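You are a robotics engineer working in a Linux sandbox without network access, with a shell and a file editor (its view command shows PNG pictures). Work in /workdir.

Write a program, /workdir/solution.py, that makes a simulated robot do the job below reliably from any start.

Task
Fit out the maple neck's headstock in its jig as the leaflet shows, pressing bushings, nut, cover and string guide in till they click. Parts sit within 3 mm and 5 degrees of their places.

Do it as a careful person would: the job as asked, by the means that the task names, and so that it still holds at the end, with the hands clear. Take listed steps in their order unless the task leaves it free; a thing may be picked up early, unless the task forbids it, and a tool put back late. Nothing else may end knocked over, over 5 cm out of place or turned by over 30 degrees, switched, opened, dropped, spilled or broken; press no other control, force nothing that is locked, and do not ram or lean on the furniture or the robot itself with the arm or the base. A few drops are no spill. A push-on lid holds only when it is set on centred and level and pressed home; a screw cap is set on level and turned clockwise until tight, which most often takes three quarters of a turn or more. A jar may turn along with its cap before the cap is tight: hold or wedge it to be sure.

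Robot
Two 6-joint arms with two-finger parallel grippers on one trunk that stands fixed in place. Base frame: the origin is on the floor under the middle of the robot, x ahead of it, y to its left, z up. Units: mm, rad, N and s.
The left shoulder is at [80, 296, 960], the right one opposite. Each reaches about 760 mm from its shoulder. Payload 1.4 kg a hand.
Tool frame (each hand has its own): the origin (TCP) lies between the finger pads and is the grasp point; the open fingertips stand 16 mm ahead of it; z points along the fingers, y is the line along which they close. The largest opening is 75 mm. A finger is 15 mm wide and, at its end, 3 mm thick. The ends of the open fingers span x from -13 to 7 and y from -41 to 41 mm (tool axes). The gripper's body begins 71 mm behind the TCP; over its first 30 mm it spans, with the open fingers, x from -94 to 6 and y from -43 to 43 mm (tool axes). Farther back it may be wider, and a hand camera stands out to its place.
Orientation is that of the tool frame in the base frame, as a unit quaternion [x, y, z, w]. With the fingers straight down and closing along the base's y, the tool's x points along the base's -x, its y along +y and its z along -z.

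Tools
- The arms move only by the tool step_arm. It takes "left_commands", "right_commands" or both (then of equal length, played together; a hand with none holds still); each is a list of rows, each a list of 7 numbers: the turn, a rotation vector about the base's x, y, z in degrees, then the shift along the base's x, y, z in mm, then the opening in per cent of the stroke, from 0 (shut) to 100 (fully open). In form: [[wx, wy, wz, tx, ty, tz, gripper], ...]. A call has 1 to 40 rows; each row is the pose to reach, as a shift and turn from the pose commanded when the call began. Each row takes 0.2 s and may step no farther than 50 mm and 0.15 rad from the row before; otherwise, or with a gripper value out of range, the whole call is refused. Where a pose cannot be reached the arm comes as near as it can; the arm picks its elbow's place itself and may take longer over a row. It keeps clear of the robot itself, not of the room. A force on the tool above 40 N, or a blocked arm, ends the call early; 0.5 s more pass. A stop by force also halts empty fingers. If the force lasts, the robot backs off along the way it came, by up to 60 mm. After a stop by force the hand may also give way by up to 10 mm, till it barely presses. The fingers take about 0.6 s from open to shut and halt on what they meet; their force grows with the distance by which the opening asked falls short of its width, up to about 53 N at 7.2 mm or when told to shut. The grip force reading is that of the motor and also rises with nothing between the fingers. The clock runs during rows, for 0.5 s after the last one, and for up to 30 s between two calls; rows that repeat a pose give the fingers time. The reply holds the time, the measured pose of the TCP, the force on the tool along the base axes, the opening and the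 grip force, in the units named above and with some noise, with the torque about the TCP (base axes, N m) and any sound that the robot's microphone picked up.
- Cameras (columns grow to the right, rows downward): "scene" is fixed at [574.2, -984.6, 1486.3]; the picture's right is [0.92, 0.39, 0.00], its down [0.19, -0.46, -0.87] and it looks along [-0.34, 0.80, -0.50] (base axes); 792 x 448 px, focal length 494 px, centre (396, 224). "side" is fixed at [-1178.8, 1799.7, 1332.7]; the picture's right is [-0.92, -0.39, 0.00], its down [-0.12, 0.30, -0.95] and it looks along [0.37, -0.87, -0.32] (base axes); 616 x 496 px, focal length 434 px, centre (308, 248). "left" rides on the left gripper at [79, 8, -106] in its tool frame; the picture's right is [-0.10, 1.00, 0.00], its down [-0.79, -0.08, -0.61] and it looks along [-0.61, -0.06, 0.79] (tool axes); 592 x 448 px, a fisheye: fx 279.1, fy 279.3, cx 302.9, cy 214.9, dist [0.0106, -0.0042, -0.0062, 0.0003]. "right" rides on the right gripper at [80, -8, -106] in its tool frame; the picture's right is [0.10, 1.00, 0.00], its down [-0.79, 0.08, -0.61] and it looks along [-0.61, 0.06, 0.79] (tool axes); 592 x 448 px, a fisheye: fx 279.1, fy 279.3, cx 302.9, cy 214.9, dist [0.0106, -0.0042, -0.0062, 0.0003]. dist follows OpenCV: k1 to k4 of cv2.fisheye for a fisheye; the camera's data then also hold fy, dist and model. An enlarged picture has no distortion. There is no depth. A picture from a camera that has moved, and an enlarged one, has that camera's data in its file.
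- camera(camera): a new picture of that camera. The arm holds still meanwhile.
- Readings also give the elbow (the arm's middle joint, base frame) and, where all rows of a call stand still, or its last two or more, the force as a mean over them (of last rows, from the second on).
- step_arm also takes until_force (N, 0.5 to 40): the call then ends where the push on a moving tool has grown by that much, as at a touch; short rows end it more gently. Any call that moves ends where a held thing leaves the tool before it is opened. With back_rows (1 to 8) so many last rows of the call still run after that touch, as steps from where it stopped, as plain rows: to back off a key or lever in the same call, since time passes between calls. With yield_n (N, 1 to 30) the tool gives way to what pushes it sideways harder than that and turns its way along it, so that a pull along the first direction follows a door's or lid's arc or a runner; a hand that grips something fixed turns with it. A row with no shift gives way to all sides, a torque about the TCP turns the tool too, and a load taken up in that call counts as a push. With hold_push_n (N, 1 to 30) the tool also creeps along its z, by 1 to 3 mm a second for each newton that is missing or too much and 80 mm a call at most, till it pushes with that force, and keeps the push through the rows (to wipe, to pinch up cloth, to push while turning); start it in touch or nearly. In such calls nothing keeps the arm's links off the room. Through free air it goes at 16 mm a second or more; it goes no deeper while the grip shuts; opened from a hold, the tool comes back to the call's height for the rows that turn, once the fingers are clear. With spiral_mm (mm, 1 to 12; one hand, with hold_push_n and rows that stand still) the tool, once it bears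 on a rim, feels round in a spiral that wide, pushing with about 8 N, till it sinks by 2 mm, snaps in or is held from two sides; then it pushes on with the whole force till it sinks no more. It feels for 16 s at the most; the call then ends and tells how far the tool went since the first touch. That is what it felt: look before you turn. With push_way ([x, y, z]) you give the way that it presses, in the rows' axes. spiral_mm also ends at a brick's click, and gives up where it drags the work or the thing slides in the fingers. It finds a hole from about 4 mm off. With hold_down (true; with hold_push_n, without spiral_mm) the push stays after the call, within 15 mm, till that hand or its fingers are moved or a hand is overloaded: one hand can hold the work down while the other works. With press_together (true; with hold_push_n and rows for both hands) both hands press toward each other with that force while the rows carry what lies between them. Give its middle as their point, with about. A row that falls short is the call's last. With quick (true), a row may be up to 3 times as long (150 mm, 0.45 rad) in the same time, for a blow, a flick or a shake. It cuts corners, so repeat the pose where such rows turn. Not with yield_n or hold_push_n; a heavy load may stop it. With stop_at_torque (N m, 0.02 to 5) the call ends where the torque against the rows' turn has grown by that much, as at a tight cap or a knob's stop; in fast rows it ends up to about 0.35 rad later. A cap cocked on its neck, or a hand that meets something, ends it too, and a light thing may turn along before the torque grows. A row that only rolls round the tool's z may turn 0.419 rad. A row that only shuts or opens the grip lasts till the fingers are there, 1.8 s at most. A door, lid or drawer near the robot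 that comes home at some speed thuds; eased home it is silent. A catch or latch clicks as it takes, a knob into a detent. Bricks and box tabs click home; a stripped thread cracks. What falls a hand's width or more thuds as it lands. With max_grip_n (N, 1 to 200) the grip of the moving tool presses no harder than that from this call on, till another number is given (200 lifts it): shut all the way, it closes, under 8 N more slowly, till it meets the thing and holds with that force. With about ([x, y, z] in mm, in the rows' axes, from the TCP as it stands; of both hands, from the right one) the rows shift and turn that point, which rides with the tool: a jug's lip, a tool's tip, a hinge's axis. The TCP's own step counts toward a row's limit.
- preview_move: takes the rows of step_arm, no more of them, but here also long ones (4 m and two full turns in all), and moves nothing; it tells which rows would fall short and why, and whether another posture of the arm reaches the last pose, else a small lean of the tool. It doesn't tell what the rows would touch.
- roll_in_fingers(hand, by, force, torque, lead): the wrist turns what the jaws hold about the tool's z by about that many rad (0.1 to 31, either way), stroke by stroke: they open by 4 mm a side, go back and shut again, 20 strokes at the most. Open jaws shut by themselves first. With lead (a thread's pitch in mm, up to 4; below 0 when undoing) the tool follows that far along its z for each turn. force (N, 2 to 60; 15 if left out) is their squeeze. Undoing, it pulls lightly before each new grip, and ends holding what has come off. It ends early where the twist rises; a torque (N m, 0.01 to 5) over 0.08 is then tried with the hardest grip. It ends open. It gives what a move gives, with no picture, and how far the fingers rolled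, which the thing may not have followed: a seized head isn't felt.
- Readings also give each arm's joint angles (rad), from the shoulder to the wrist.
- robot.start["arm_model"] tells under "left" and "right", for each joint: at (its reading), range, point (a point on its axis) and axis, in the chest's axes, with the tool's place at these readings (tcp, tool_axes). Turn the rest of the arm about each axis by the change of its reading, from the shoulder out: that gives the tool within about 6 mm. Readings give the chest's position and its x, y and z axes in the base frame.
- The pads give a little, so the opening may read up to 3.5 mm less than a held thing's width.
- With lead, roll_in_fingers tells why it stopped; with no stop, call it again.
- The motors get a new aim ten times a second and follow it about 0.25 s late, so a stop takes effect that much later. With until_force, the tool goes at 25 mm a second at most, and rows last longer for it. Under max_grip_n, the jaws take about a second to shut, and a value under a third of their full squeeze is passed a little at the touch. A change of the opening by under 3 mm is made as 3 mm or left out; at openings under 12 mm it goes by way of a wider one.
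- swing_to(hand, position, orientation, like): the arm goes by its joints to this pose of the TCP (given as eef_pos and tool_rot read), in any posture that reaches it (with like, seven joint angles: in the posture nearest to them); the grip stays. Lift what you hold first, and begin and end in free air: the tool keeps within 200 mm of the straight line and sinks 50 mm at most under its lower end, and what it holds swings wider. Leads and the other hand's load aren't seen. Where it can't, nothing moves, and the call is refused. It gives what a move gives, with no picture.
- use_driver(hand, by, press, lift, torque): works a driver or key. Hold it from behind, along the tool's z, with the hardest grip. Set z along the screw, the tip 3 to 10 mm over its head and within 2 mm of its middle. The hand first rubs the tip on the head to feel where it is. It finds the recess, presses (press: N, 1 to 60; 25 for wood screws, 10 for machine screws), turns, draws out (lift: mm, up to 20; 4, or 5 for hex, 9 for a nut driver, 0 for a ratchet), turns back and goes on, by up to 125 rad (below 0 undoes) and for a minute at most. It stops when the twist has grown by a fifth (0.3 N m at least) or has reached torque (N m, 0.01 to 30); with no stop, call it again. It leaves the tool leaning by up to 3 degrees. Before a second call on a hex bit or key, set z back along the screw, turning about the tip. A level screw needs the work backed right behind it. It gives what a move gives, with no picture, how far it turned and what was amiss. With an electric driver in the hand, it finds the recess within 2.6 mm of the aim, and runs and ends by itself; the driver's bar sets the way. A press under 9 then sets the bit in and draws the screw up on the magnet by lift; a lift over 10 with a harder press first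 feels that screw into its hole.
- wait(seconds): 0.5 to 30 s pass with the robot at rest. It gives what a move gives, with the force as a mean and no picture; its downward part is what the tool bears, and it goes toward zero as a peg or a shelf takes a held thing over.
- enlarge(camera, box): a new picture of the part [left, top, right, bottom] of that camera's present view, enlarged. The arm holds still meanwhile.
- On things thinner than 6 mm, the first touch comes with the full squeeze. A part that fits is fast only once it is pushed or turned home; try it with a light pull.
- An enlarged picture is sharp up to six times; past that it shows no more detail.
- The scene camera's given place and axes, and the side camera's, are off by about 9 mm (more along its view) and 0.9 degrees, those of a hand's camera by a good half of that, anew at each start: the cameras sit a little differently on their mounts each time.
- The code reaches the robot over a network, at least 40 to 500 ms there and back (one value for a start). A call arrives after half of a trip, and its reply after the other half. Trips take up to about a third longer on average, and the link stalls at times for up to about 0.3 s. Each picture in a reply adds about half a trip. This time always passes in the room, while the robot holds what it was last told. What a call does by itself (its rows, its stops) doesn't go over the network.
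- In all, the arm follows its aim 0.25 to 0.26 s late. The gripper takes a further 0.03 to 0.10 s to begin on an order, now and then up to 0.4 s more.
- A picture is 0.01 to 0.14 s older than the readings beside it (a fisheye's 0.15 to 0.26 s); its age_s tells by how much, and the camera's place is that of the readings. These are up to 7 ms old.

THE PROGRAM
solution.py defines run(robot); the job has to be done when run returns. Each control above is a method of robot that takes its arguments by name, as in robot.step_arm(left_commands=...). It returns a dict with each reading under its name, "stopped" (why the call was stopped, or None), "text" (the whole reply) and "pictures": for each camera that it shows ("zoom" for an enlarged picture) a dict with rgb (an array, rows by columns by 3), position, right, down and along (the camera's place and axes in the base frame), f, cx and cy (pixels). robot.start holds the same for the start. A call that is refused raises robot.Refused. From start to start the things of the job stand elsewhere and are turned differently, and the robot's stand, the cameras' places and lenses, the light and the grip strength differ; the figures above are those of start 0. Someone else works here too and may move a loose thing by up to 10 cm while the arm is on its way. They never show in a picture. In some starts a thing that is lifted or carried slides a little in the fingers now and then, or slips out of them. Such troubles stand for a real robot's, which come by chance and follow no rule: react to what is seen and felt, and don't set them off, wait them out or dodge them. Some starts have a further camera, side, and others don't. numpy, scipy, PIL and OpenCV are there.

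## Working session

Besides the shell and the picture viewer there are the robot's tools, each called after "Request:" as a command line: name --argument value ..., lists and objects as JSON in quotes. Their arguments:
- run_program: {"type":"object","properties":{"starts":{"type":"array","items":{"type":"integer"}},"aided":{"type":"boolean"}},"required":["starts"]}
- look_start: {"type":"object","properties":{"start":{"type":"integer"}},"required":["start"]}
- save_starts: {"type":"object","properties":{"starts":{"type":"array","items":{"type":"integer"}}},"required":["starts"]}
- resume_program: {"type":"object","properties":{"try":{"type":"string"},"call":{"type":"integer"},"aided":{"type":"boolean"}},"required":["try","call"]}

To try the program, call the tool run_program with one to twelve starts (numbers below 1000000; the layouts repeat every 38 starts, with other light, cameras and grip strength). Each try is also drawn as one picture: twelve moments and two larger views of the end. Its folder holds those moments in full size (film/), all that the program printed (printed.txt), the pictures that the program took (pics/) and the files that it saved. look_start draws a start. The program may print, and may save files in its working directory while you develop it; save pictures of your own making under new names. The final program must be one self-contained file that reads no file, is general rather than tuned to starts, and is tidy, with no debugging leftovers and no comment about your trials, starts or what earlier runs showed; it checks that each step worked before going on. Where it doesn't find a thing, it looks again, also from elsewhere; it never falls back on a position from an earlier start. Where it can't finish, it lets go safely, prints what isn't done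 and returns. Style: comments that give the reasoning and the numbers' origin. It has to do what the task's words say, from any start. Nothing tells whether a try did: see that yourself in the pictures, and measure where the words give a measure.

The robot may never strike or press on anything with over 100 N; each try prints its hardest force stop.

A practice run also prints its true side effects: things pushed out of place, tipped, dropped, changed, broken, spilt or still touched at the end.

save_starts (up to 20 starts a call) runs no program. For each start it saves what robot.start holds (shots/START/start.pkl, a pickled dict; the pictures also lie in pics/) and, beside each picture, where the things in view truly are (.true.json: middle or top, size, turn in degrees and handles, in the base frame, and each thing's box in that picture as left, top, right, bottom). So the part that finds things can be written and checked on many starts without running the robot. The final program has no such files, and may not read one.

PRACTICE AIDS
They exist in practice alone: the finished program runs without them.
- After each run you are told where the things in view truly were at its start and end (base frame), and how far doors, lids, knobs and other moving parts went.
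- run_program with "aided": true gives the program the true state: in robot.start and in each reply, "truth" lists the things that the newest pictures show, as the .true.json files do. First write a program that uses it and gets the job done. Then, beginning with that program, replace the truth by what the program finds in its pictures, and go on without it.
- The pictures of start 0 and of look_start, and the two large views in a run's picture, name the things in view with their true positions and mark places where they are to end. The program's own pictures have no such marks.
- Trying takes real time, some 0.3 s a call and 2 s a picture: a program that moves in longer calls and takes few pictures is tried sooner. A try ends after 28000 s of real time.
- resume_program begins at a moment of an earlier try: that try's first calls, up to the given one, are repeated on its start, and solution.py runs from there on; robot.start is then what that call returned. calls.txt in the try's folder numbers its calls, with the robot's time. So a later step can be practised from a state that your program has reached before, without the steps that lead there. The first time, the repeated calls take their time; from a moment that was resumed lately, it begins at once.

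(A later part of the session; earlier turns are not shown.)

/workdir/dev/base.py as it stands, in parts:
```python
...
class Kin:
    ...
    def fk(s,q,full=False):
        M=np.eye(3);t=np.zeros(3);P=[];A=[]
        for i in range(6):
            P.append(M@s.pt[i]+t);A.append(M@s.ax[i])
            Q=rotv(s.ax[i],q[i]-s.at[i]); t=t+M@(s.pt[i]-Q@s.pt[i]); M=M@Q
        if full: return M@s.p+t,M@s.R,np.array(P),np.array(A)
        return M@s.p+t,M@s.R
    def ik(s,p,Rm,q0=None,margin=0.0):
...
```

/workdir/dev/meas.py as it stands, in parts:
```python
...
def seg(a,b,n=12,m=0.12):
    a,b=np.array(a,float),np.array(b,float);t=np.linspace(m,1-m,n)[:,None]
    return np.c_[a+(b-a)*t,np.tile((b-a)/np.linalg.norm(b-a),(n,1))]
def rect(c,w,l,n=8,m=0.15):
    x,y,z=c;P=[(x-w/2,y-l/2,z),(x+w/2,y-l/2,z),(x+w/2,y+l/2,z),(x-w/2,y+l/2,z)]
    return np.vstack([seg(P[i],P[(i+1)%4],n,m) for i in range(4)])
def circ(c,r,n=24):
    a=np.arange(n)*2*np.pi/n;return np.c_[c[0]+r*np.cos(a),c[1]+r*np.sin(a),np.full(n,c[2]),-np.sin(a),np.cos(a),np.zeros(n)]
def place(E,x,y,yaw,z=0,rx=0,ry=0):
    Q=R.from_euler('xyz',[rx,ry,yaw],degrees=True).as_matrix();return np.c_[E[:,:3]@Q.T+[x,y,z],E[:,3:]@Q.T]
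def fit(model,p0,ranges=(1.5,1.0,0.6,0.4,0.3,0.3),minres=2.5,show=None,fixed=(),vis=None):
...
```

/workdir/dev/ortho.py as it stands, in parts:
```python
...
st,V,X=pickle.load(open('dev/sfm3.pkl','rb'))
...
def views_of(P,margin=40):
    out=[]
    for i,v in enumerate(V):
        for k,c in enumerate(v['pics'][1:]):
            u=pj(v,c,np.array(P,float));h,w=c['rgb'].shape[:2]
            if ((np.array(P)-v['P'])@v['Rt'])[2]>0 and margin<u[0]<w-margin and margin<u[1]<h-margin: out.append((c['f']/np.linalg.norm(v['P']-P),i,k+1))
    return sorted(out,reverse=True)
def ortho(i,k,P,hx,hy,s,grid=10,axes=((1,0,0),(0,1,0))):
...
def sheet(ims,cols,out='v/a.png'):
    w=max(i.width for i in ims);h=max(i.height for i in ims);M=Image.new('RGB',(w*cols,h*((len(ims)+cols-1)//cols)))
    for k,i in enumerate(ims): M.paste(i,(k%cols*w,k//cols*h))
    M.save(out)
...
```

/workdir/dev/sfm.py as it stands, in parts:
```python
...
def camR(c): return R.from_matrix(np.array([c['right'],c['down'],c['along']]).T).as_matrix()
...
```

View /workdir/v/a.png

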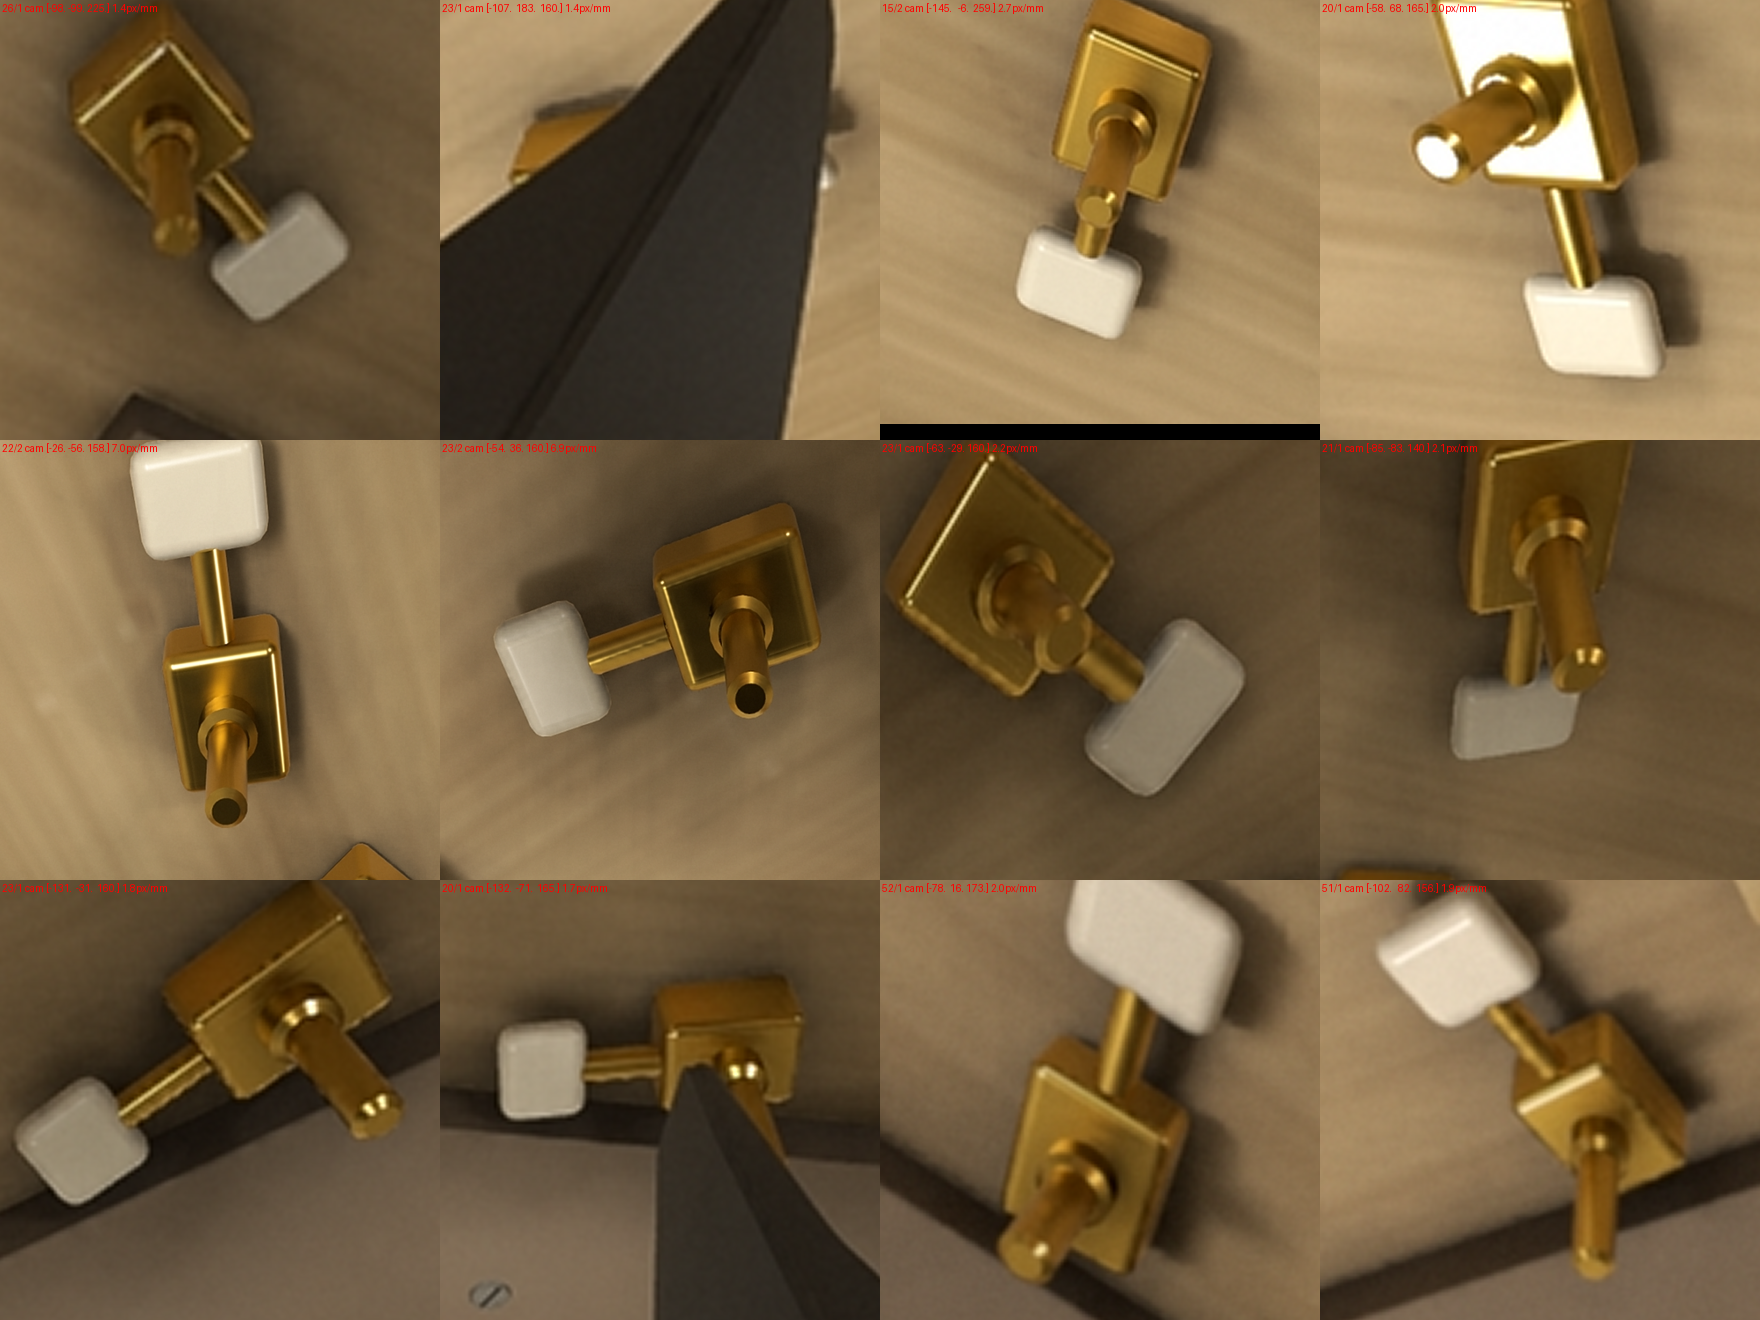

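```bash
cd /workdir; cat > dev/t2.py <<'E'
import sys; sys.path.insert(0,'dev')
from ortho import *
ims=[]
for y in (-110,30,170,290):
    P=[307,y,767];vs=views_of(P,100);print(y,[(round(float(s),1),i,k,(V[i]['P']-P).round().tolist()) for s,i,k in vs[:6]])
    s,i,k=vs[0];ims.append(ortho(i,k,P,45,80,5.5))
sheet(ims,2)
c=V[0]['pics'][0];print({k:v for k,v in c.items() if k!='rgb'});c=V[0]['pics'][1];print({k:v for k,v in c.items() if k!='rgb'});print({k:v for k,v in V[0]['r'].items() if k!='truth'})
E
python3 dev/t2.py
```

```text
-110 [(2.3, 17, 1, [-78.0, -73.0, 128.0]), (2.2, 16, 1, [-55.0, -63.0, 153.0]), (2.1, 18, 1, [-28.0, -112.0, 143.0]), (2.0, 19, 1, [13.0, -114.0, 146.0]), (1.7, 68, 1, [-23.0, 145.0, 169.0]), (1.7, 28, 1, [-59.0, 19.0, 216.0])]
30 [(5.2, 67, 2, [-52.0, -87.0, 162.0]), (2.3, 66, 1, [-73.0, -23.0, 148.0]), (2.2, 68, 1, [-23.0, 5.0, 169.0]), (2.1, 65, 1, [-47.0, -34.0, 168.0]), (2.0, 67, 1, [-52.0, -87.0, 162.0]), (1.7, 63, 1, [-24.0, 145.0, 168.0])]
170 [(5.3, 62, 2, [-52.0, -88.0, 159.0]), (2.2, 61, 1, [-76.0, -23.0, 150.0]), (2.2, 63, 1, [-24.0, 5.0, 168.0]), (2.1, 60, 1, [-47.0, -37.0, 167.0]), (2.0, 62, 1, [-52.0, -88.0, 159.0]), (1.6, 58, 1, [-25.0, 164.0, 170.0])]
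290 [(5.7, 55, 2, [-49.0, 0.0, 170.0]), (5.6, 58, 2, [-25.0, 44.0, 170.0]), (5.5, 57, 2, [-48.0, -50.0, 166.0]), (5.4, 56, 2, [-76.0, 17.0, 152.0]), (2.2, 56, 1, [-76.0, 17.0, 152.0]), (2.2, 55, 1, [-49.0, 0.0, 170.0])]
{'position': array([ 446.4, -246. ,  936.5]), 'right': array([-0.0966,  0.9952, -0.0133]), 'down': array([0.7189, 0.079 , 0.6906]), 'along': array([ 0.6883,  0.0572, -0.7231]), 'f': 279.1, 'cx': 302.9, 'cy': 214.9, 'fy': 279.3, 'dist': array([ 0.0106, -0.0042, -0.0062,  0.0003]), 'model': 'fisheye', 'age_s': 0.24}
{'position': array([ 446.4, -246. ,  936.5]), 'right': array([-0.0965,  0.9952, -0.0133]), 'down': array([0.719 , 0.079 , 0.6905]), 'along': array([ 0.6883,  0.0572, -0.7231]), 'f': 380.2, 'cx': 289.3, 'cy': 501.2, 'age_s': 0.227}
{'stopped': None, 'text': 'time_s: 7.6\nleft_eef_pos: [300.6, 400.7, 978.4]\nleft_tool_rot: [-0.002, 0.997, 0.001, 0.081]\nleft_contact_force: [3.1, -1.1, 1.2]\nleft_mean force: [3.15, 0.34, 1.01]\nleft_moment: [0.05, 0.04, 0.05]\nleft_width: 75.1\nleft_grasp_force: 0.1\nleft_joint angles: [-0.372, -0.028, 0.0, 1.843, 1.175, 1.515, -0.365]\nleft_elbow: [72.2, 305.0, 1224.0]\nright_eef_pos: [537.2, -239.6, 839.2]\nright_tool_rot: [0.0, 0.999, -0.001, 0.052]\nright_contact_force: [0.3, 0.2, 1.4]\nright_mean force: [0.28, 0.28, 2.1]\nright_moment: [-0.01, 0.06, -0.02]\nright_width: 75.1\nright_grasp_force: 0.0\nright_joint angles: [0.12, 1.04, 0.0, 0.815, 1.183, 1.585, 0.12]\nright_elbow: [306.0, -270.0, 1094.0]\nchest position: [0.1, 0.0, 959.9]\nchest axes: [[1.0, 0.0, 0.0], [0.0, 1.0, 0.0], [0.0, 0.0, 1.0]]', 'time_s': 7.6, 'left_eef_pos': [300.6, 400.7, 978.4], 'left_tool_rot': [-0.002, 0.997, 0.001, 0.081], 'left_contact_force': [3.1, -1.1, 1.2], 'left_mean force': [3.15, 0.34, 1.01], 'left_moment': [0.05, 0.04, 0.05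], 'left_width': 75.1, 'left_grasp_force': 0.1, 'left_joint angles': [-0.372, -0.028, 0.0, 1.843, 1.175, 1.515, -0.365], 'left_elbow': [72.2, 305.0, 1224.0], 'right_eef_pos': [537.2, -239.6, 839.2], 'right_tool_rot': [0.0, 0.999, -0.001, 0.052], 'right_contact_force': [0.3, 0.2, 1.4], 'right_mean force': [0.28, 0.28, 2.1], 'right_moment': [-0.01, 0.06, -0.02], 'right_width': 75.1, 'right_grasp_force': 0.0, 'right_joint angles': [0.12, 1.04, 0.0, 0.815, 1.183, 1.585, 0.12], 'right_elbow': [306.0, -270.0, 1094.0], 'chest position': [0.1, 0.0, 959.9], 'chest axes': [[1.0, 0.0, 0.0], [0.0, 1.0, 0.0], [0.0, 0.0, 1.0]]}
```

View /workdir/v/a.png

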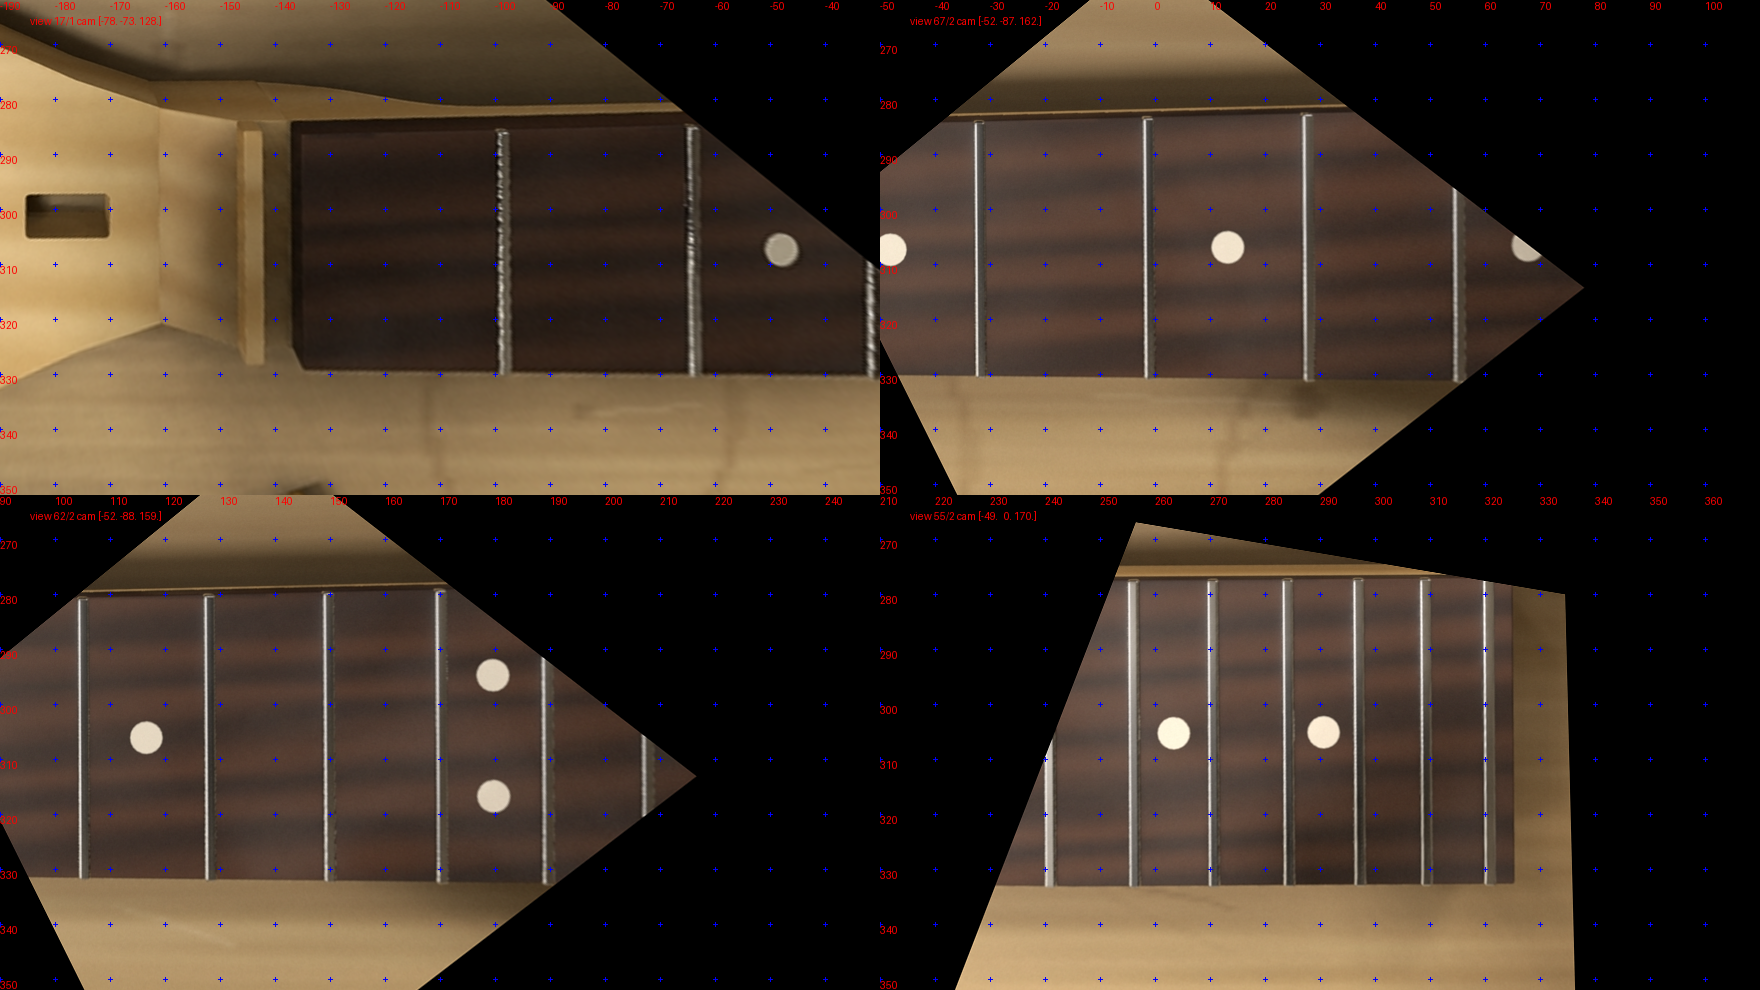

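```bash
cd /workdir; cat > dev/m3.py <<'E'
import sys; sys.path.insert(0,'dev')
from meas import *
hd=fit(lambda p:place(np.vstack([circ((sx*p.dx/2,k*p.dy,0),p.r) for sx in (-1,1) for k in (-1,0,1)]+[circ((0,p.gy,0),p.gr),rect((0,p.sy,0),p.sw,p.sl)]),p.x,p.y,p.yaw,p.z,p.rx,p.ry),
      dict(x=309,y=-254,z=754.5,yaw=0.4,rx=0,ry=0,dx=42,dy=38,r=5.1,gy=19,gr=2.3,sy=76,sw=8.8,sl=16.6),ranges=(2,1.5,1,.6,.4,.3))
X0,Y0,A=hd['x'],hd['y'],hd['yaw']
for y,x in [(-48,0),(13,0),(67.5,0),(116.5,0),(179.5,-11),(179.5,11),(232,0),(263.5,0),(290.5,0)]:
    try: fit(lambda p:place(circ((p.x,p.y,0),p.r),X0,Y0,A,p.z),dict(x=x,y=y-Y0,z=767,r=3),ranges=(2,1.5,1,.6,.4,.3),minres=1.5)
    except Exception as e: print(y,e)
# far edge + end of the board
fit(lambda p:place(np.vstack([seg((p.w0,120,0),(p.w1,578,0),150,.01),seg((-25,p.e,0),(25,p.e,0),20)]),X0,Y0,A,p.z),dict(w0=21.5,w1=28,e=578,z=766.5),ranges=(2,1.5,1,.6,.4,.3),minres=1.5,fixed=('z',))
# headstock outline
def outl(p):
    P=[(0,p.y0),(p.x1,p.y0),(p.x2,p.y2),(p.x3,p.y3),(p.x4,p.y4),(p.x5,p.y5)]
    return place(np.vstack([seg((s*a[0],a[1],0),(s*b[0],b[1],0),10) for s in (-1,1) for a,b in zip(P[:-1],P[1:])]),X0,Y0,A,hd['z'])
fit(outl,dict(y0=-68.5,x1=12,x2=28,y2=-63.5,x3=34,y3=-52,x4=36,y4=58,x5=23,y5=95),ranges=(1.5,1,.6,.4,.3),show=6)
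E
python3 dev/m3.py
```

```text
6 views 933 pts med 0.057 {'x': 308.69, 'y': -253.47, 'z': 754.61, 'yaw': 0.38, 'rx': -0.14, 'ry': -0.2, 'dx': 41.99, 'dy': 38.03, 'r': 5.09, 'gy': 19.0, 'gr': 2.27, 'sy': 76.11, 'sw': 8.77, 'sl': 16.85}
22 views 305 pts med 0.051 {'x': -0.1, 'y': 205.35, 'z': 767.17, 'r': 2.88}
26 views 291 pts med 0.039 {'x': -0.12, 'y': 266.62, 'z': 767.08, 'r': 2.93}
21 views 203 pts med 0.044 {'x': -0.08, 'y': 321.26, 'z': 767.09, 'r': 2.91}
20 views 216 pts med 0.054 {'x': -0.12, 'y': 369.89, 'z': 767.15, 'r': 2.92}
16 views 196 pts med 0.060 {'x': -11.09, 'y': 433.08, 'z': 767.0, 'r': 2.93}
20 views 181 pts med 0.043 {'x': 10.95, 'y': 433.09, 'z': 766.98, 'r': 2.94}
17 views 168 pts med 0.071 {'x': 0.01, 'y': 486.16, 'z': 766.88, 'r': 2.91}
15 views 216 pts med 0.039 {'x': 0.07, 'y': 516.82, 'z': 766.71, 'r': 2.93}
14 views 192 pts med 0.065 {'x': -0.0, 'y': 544.24, 'z': 766.9, 'r': 2.94}
25 views 903 pts med 0.081 {'w0': 21.59, 'w1': 29.21, 'e': 578.8, 'z': 766.5}
6 views 144 pts med 0.069 {'y0': -67.89, 'x1': 12.06, 'x2': 27.83, 'y2': -62.97, 'x3': 33.97, 'y3': -52.0, 'x4': 36.02, 'y4': 57.84, 'x5': 19.93, 'y5': 93.88}
```

```bash
cd /workdir; cat > dev/t3.py <<'E'
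import sys; sys.path.insert(0,'dev')
from ortho import *
np.set_printoptions(precision=2,suppress=True,linewidth=170)
for h in ('right','left'):
    vs=[v for v in V if v['h']==h]
    A=[];b=[];W=[];Q=[]
    K=Kin(st,h)
    for v in vs:
        Rt=R.from_quat(v['r'][h+'_tool_rot']).as_matrix();A.append(np.c_[Rt,np.eye(3)]);b.append(v['p']-v['r'][h+'_eef_pos']);W.append(Rt.T@v['R'])
    x=np.linalg.lstsq(np.vstack(A),np.concatenate(b),rcond=None)[0];print(h,x,(np.array(A)@x-b).std(0))
    m=R.from_matrix(W).mean();print((R.from_matrix(W)*m.inv()).as_rotvec().std(0)*1e3, m.as_matrix().T.round(4).tolist())
    for v in vs:
        q0=np.array(v['r'][h+'_joint angles'])[[0,1,3,4,5,6]]
        q,e=K.ik(np.array(v['r'][h+'_eef_pos']),R.from_quat(v['r'][h+'_tool_rot']).as_matrix(),q0)
        Rt=v['R']@m.as_matrix().T
        q2,e=K.ik(v['p']-Rt@x[:3],Rt,q0)
        Q.append(np.r_[q-q0,q2-q0]*1e3)
    print(np.mean(Q,0),'\n',np.std(Q,0))
print(st['arm_model']['right'])
for s in range(6):
    t=pickle.load(open(f'shots/{s}/start.pkl','rb'))
    for h in ('right','left'):
        c=t['pictures'][h];Rt=R.from_quat(t[h+'_tool_rot']).as_matrix();print(s,h,Rt.T@(c['position']-t[h+'_eef_pos']),np.round(Rt.T@c['along'],3).tolist(),np.round(Rt.T@c['right'],3).tolist(),c['f'],c['cx'],c['cy'],c['rgb'].shape,t['chest position'],t['arm_model'][h]['point'][0],t['arm_model'][h]['axis'][0])
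E
python3 dev/t3.py
```

```text
right [  79.42   -7.84 -106.37   -0.65    1.19   -0.18] [0.18 0.18 0.18]
[0.99 1.24 1.03] [[0.0983, 0.9952, 0.0011], [-0.7872, 0.0785, -0.6117], [-0.6088, 0.0593, 0.7911]]
[ 0.08 -0.77  0.57  0.05  0.04 -0.18  3.67 -1.9   3.3  -1.33  1.35  3.31] 
 [0.78 1.04 1.72 1.9  0.82 0.97 1.24 2.26 3.46 2.08 0.66 1.11]
left [  79.82    7.79 -106.18    0.52   -0.02    0.7 ] [0.15 0.21 0.16]
[1.02 1.16 0.74] [[-0.0967, 0.9953, 0.0014], [-0.7871, -0.0756, -0.6122], [-0.6092, -0.0603, 0.7907]]
[ 0.13 -0.76  0.62  0.21  0.19  0.55 -0.38  0.32 -4.09  3.63 -0.29  0.08] 
 [0.63 1.05 1.83 1.43 1.29 0.99 0.68 1.26 1.57 1.11 0.73 0.64]
{'at': [0.52674, 0.24173, 0.0, 1.58685, 1.30655, 1.5598, 0.52046], 'range': [[-2.58309, 3.01942], [-1.53589, 2.05949], [0.0, 0.0], [0.03491, 3.05433], [-1.53589, 1.53589], [0.03491, 3.10669], [-2.05949, 2.05949]], 'point': [[60.0, -300.0, -40.9], [77.3, -289.9, 0.0], [77.3, -289.9, 0.0], [131.9, -258.2, 256.3], [349.9, -131.4, 251.9], [384.5, -111.3, 178.2], [350.3, -130.7, 142.6]], 'axis': [[0.0, 0.0, 1.0], [-0.5027, 0.8645, 0.0], [0.0, 0.0, 0.0], [-0.5027, 0.8645, 0.0], [-0.5027, 0.8645, 0.0], [-0.8645, -0.5027, -0.0065], [0.0001, 0.0128, -0.9999]], 'slides': [False, False, False, False, False, False, False], 'tcp': [306.4, -129.3, 11.6], 'tool_axes': [[-1.0, -0.0064, -0.0002], [-0.0064, 0.9999, 0.0128], [0.0001, 0.0128, -0.9999]]}
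0 right [  81.23   -8.37 -105.86] [-0.61, 0.058, 0.79] [0.097, 0.995, 0.002] 279.1 302.9 214.9 (448, 592, 3) [0.1, 0.1, 960.2] [60.0, -300.0, -40.9] [0.0, 0.0, 1.0]
0 left [  79.86    8.78 -107.62] [-0.61, -0.061, 0.79] [-0.098, 0.995, 0.002] 279.1 302.9 214.9 (448, 592, 3) [0.1, 0.1, 960.2] [60.0, 300.0, -40.9] [0.0, 0.0, -1.0]
1 right [  78.59   -9.44 -106.16] [-0.607, 0.061, 0.792] [0.099, 0.995, -0.0] 279.1 302.9 214.9 (448, 592, 3) [0.1, 0.0, 960.1] [60.0, -300.0, -40.9] [0.0, 0.0, 1.0]
1 left [  80.1    7.8 -107.2] [-0.608, -0.06, 0.791] [-0.097, 0.995, 0.001] 279.1 302.9 214.9 (448, 592, 3) [0.1, 0.0, 960.1] [60.0, 300.0, -40.9] [0.0, 0.0, -1.0]
2 right [  79.51   -6.1  -106.44] [-0.609, 0.059, 0.791] [0.096, 0.995, -0.001] 279.1 302.9 214.9 (448, 592, 3) [0.2, 0.1, 960.0] [60.0, -300.0, -40.9] [0.0, 0.0, 1.0]
2 left [  79.02    7.42 -107.23] [-0.609, -0.059, 0.791] [-0.098, 0.995, -0.001] 279.1 302.9 214.9 (448, 592, 3) [0.2, 0.1, 960.0] [60.0, 300.0, -40.9] [0.0, 0.0, -1.0]
3 right [  78.48   -7.14 -106.12] [-0.608, 0.058, 0.792] [0.097, 0.995, 0.001] 279.1 302.9 214.9 (448, 592, 3) [-0.0, 0.1, 960.0] [60.0, -300.0, -40.9] [0.0, 0.0, 1.0]
3 left [  79.45    7.1  -107.23] [-0.609, -0.06, 0.791] [-0.099, 0.995, -0.001] 279.1 302.9 214.9 (448, 592, 3) [-0.0, 0.1, 960.0] [60.0, 300.0, -40.9] [0.0, 0.0, -1.0]
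4 right [  79.05   -6.61 -106.19] [-0.607, 0.058, 0.792] [0.097, 0.995, 0.001] 279.1 302.9 214.9 (448, 592, 3) [0.0, 0.1, 959.9] [60.0, -300.0, -40.9] [0.0, 0.0, 1.0]
4 left [  78.99    7.4  -107.36] [-0.607, -0.061, 0.792] [-0.098, 0.995, 0.001] 279.1 302.9 214.9 (448, 592, 3) [0.0, 0.1, 959.9] [60.0, 300.0, -40.9] [0.0, 0.0, -1.0]
5 right [  80.05   -6.75 -105.89] [-0.609, 0.059, 0.791] [0.099, 0.995, 0.001] 279.1 302.9 214.9 (448, 592, 3) [0.1, 0.0, 959.9] [60.0, -300.0, -40.9] [0.0, 0.0, 1.0]
5 left [  79.38    7.76 -106.88] [-0.609, -0.061, 0.791] [-0.097, 0.995, 0.002] 279.1 302.9 214.9 (448, 592, 3) [0.1, 0.0, 959.9] [60.0, 300.0, -40.9] [0.0, 0.0, -1.0]
```

```bash
cd /workdir; cat > dev/arm2.py <<'E'
import sys; sys.path.insert(0,'dev')
from ortho import *
from scipy.optimize import least_squares
np.set_printoptions(precision=2,suppress=True,linewidth=170)
for h in ('right','left'):
    K=Kin(st,h);vs=[v for v in V if v['h']==h]
    Rt=R.from_quat(st[h+'_tool_rot']).as_matrix();mR=Rt.T@camR(st['pictures'][h]);mp=np.array([79.5,-8 if h=='right' else 8,-106.4])
    off=st['pictures'][h]['position']-st[h+'_eef_pos']-Rt@mp
    for src in ('eef','cam','mix'):
      for v in vs:
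        q0=np.array(v['r'][h+'_joint angles'])[[0,1,3,4,5,6]]
        if src=='eef': v['q'],e=K.ik(np.array(v['r'][h+'_eef_pos']),R.from_quat(v['r'][h+'_tool_rot']).as_matrix(),q0)
        elif src=='mix': v['q'],e=K.ik(np.array(v['r'][h+'_eef_pos']),v['R']@mR.T,q0)
        else: Rt=v['R']@mR.T;v['q'],e=K.ik(v['p']-off-Rt@mp,Rt,q0)
        v['qc']=K.ik(v['cp'],v['cR'],q0)[0]
        p,Rm,P,A=K.fk(v['q'],True);com=p+Rm@[-44,0,-100]
        v['tau']=-np.cross(A,com-P)[:,2]/100
      def f(x,mode):
        r=[]
        for v in vs:
            q=v['q']+x[:6]*1e-3
            if mode>0: q=q+x[18:24]*1e-3*v['tau']
            if mode>1: q=q+x[24:30]*1e-3*np.tanh((v['qc']-v['q'])/0.003)
            p,Rm=K.fk(q);P=p+Rm@(mp+x[6:9]);RR=Rm@R.from_rotvec(x[9:12]*1e-3).as_matrix()@mR
            Q=R.from_rotvec(x[12:15]*1e-3).as_matrix();c=np.array([400,0,750]);P=Q@(P-c)+c+x[15:18];RR=Q@RR
            w=R.from_matrix(RR@v['Rt'].T).as_rotvec();a=v['Rt'][:,2]*160
            r.append(np.r_[P-v['P']+np.cross(w,a),w*200])
        return np.r_[np.ravel(r),x*np.r_[[.003]*12,[.1]*6,[.03]*12]]
      for mode in (0,2):
        s=least_squares(f,np.zeros(30),args=(mode,));r=s.fun[:-30].reshape(-1,6)
        print(h,src,mode,r.std(0)*[1,1,1,5,5,5])
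        if mode and src=='eef':print('  off',s.x[:6],'mount',s.x[6:12],'world',s.x[12:18],'\n  comp',s.x[18:24],'bl',s.x[24:30])
E
python3 dev/arm2.py
```

```text
right eef 0 [0.54 0.84 0.39 2.16 2.12 3.11]
right eef 2 [0.25 0.53 0.23 1.52 1.58 1.5 ]
  off [ -3.27   7.54  12.16 -31.95 -13.07  -5.55] mount [-5.42  2.02  4.5  -5.73 -7.24 -5.64] world [ -2.92 -21.72   0.29  -0.57  -1.21   7.71] 
  comp [ 0.    2.08 -0.6   4.34 13.2  -0.03] bl [-2.62 -0.61 -0.2   0.03 -0.97 -1.31]
right cam 0 [0.55 0.86 0.43 2.07 1.86 3.13]
right cam 2 [0.27 0.54 0.25 1.46 1.47 1.54]
right mix 0 [0.54 0.85 0.39 2.07 1.87 3.14]
right mix 2 [0.27 0.52 0.21 1.41 1.46 1.5 ]
left eef 0 [0.68 0.9  0.53 1.74 2.61 3.27]
left eef 2 [0.29 0.42 0.24 1.26 1.81 1.75]
  off [  9.15   0.67   7.48  20.05  35.2  -30.63] mount [-6.99  4.57 -2.51 -4.67 -6.6  29.92] world [ -2.71 -15.06  -0.92   8.54  -4.91   3.24] 
  comp [ 0.    2.46 -1.39  4.61  2.28  0.02] bl [-3.11 -1.07 -0.22  0.28 -1.05 -0.65]
left cam 0 [0.7  0.87 0.6  1.78 2.66 3.17]
left cam 2 [0.25 0.38 0.27 1.27 1.66 1.35]
left mix 0 [0.68 0.89 0.54 1.78 2.65 3.17]
left mix 2 [0.29 0.43 0.26 1.28 1.67 1.52]
```

```bash
cd /workdir; cat > dev/arm3.py <<'E'
import sys; sys.path.insert(0,'dev')
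from ortho import *
from scipy.optimize import least_squares
np.set_printoptions(precision=2,suppress=True,linewidth=170)
for h in ('right','left'):
    K=Kin(st,h);vs=[v for v in V if v['h']==h]
    Rt=R.from_quat(st[h+'_tool_rot']).as_matrix();mR=Rt.T@camR(st['pictures'][h]);mp=np.array([79.5,-8 if h=='right' else 8,-106.4])
    for v in vs:
        q0=np.array(v['r'][h+'_joint angles'])[[0,1,3,4,5,6]]
        v['q'],e=K.ik(np.array(v['r'][h+'_eef_pos']),R.from_quat(v['r'][h+'_tool_rot']).as_matrix(),q0)
        v['qc']=K.ik(v['cp'],v['cR'],q0)[0]
        p,Rm,P,A=K.fk(v['q'],True);com=p+Rm@[-44,0,-100]
        v['tau']=-np.cross(A,com-P)[:,2]/100
    print(h,'q range',np.min([v['q'] for v in vs],0),np.max([v['q'] for v in vs],0))
    def f(x,pri):
        r=[]
        for v in vs:
            q=v['q']+x[:6]*1e-3+x[18:24]*1e-3*v['tau']+x[24:30]*1e-3*np.tanh((v['qc']-v['q'])/0.003)+x[30:36]*1e-3*(v['q']-[0,.8,1.2,1,1.57,0])
            p,Rm,PP,A=K.fk(q,True)
            for j in range(3): d=PP[j+2]-PP[j+1];p=p+x[36+j]*d/np.linalg.norm(d)
            P=p+Rm@(mp+x[6:9]);RR=Rm@R.from_rotvec(x[9:12]*1e-3).as_matrix()@mR
            Q=R.from_rotvec(x[12:15]*1e-3).as_matrix();c=K.pt[0];P=Q@(P-c)*(1+x[39]*1e-3)+c+x[15:18];RR=Q@RR
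            w=R.from_matrix(RR@v['Rt'].T).as_rotvec();a=v['Rt'][:,2]*160
            r.append(np.r_[P-v['P']+np.cross(w,a),w*200]/.3)
        return np.r_[np.ravel(r),x/pri]
    base=np.r_[[25]*6,[5]*3,[15]*3,[1]*3,[1]*3,[3]*12,[1e-3]*10]
    for name,idx,val in (('none',[],0),('tilt',[12,13,14],20),('shift',[15,16,17],10),('both',[12,13,14,15,16,17],20),('gain',list(range(30,36)),20),('link',[36,37,38],5),('scale',[39],20),('comp',list(range(18,24)),30)):
        pri=base.copy();pri[idx]=val
        s=least_squares(f,np.zeros(40),args=(pri,));r=s.fun[:-40].reshape(-1,6)*.3
        print(name,round(s.cost),r.std(0)*[1,1,1,5,5,5],s.x[idx],'off',s.x[:6].round(),'m',s.x[6:12].round(),'c',s.x[19:23].round(1))
E
python3 dev/arm3.py
```

```text
right q range [-0.27 -0.02  0.65  0.27  1.24 -1.13] [0.72 1.04 2.43 1.4  1.96 1.22]
none 275 [0.31 0.58 0.29 3.07 1.59 1.52] [] off [ -2.  -3.  12. -33. -11.  -7.] m [-5.  2.  4. -6. -7. -4.] c [2.  0.3 1.  2.1]
tilt 129 [0.25 0.52 0.24 1.55 1.64 1.47] [ -2.48 -23.97  -1.2 ] off [ -2.  10.  12. -32. -14.  -7.] m [-5.  2.  4. -6. -7. -4.] c [ 2.1 -0.5  2.8  6.1]
shift 267 [0.31 0.59 0.29 3.06 1.55 1.52] [-3.98 -0.9   1.1 ] off [ -2.  -2.  11. -33. -11.  -6.] m [-5.  2.  4. -6. -7. -4.] c [1.8 0.7 1.2 2.3]
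both 120 [0.25 0.53 0.24 1.54 1.6  1.47] [ -2.44 -24.04  -1.18  -4.17  -0.87   0.91] off [ -2.  11.  11. -32. -13.  -7.] m [-5.  2.  4. -6. -7. -4.] c [ 1.9 -0.2  3.   6.2]
gain 263 [0.27 0.58 0.29 3.11 1.47 1.29] [-3.1  -4.69 -0.53 -0.26 -3.28 -0.98] off [ -2.  -7.  14. -33. -11.  -7.] m [-5.  2.  3. -6. -6. -4.] c [ 3.2 -1.4  1.5  0.3]
link 265 [0.29 0.57 0.29 3.18 1.48 1.52] [-0.36 -0.94 -0.25] off [ -2.   1.  13. -34. -12.  -7.] m [-5.  2.  3. -6. -6. -4.] c [ 1.4 -0.6  1.9  2.2]
scale 267 [0.31 0.57 0.29 3.18 1.47 1.52] [-2.46] off [ -2.  -1.  14. -34. -12.  -7.] m [-5.  2.  3. -6. -6. -4.] c [ 1.6 -0.6  1.9  2. ]
comp 274 [0.31 0.58 0.29 3.06 1.58 1.53] [ 0.    2.02  0.15  1.82  5.94 -0.13] off [ -2.  -4.  13. -32. -11.  -7.] m [-5.  2.  4. -6. -7. -4.] c [2.  0.1 1.8 5.9]
left q range [-0.15 -0.06  0.69  0.31  1.45 -0.84] [0.91 1.11 2.45 1.25 1.85 1.67]
none 264 [0.32 0.43 0.27 1.83 1.87 1.76] [] off [ 10.  -3.   6.  19.  35. -47.] m [-7.  3. -2. -5. -7. 14.] c [ 2.3 -0.3  4.3 -1.7]
tilt 177 [0.31 0.42 0.24 1.29 1.79 1.75] [ -3.14 -16.31  -3.96] off [  6.   5.   3.  18.  35. -47.] m [-7.  3. -2. -5. -6. 14.] c [1.9 0.4 3.4 1.2]
shift 233 [0.31 0.43 0.28 1.84 1.9  1.76] [ 6.53 -4.22 -2.44] off [ 10.  -5.   8.  20.  35. -47.] m [-7.  3. -2. -5. -7. 14.] c [ 2.6 -1.   4.  -1.8]
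both 148 [0.29 0.42 0.24 1.27 1.8  1.74] [ -3.03 -16.13  -3.93   6.27  -4.13  -2.5 ] off [  6.   3.   5.  19.  35. -47.] m [-7.  3. -3. -5. -6. 14.] c [ 2.2 -0.4  3.1  1. ]
gain 251 [0.3  0.45 0.27 1.92 1.89 1.58] [-2.45  3.66  1.74  2.84  3.83 -0.41] off [ 11.   8.  -2.  18.  35. -47.] m [-7.  3. -2. -5. -7. 13.] c [0.6 1.6 4.3 0.3]
link 263 [0.31 0.44 0.27 1.86 1.86 1.76] [ 0.17 -0.31  0.  ] off [ 10.  -2.   5.  19.  35. -47.] m [-7.  3. -2. -5. -7. 14.] c [ 2.1 -0.   4.1 -1.7]
scale 264 [0.32 0.43 0.27 1.84 1.87 1.76] [-0.19] off [ 10.  -3.   6.  19.  35. -47.] m [-7.  3. -2. -5. -7. 14.] c [ 2.3 -0.3  4.3 -1.8]
comp 262 [0.32 0.43 0.27 1.84 1.88 1.75] [-0.    2.45 -1.05  5.43 -6.83  0.22] off [ 10.  -4.   8.  19.  35. -47.] m [-7.  3. -2. -5. -7. 14.] c [ 2.5 -1.1  5.4 -6.8]
```

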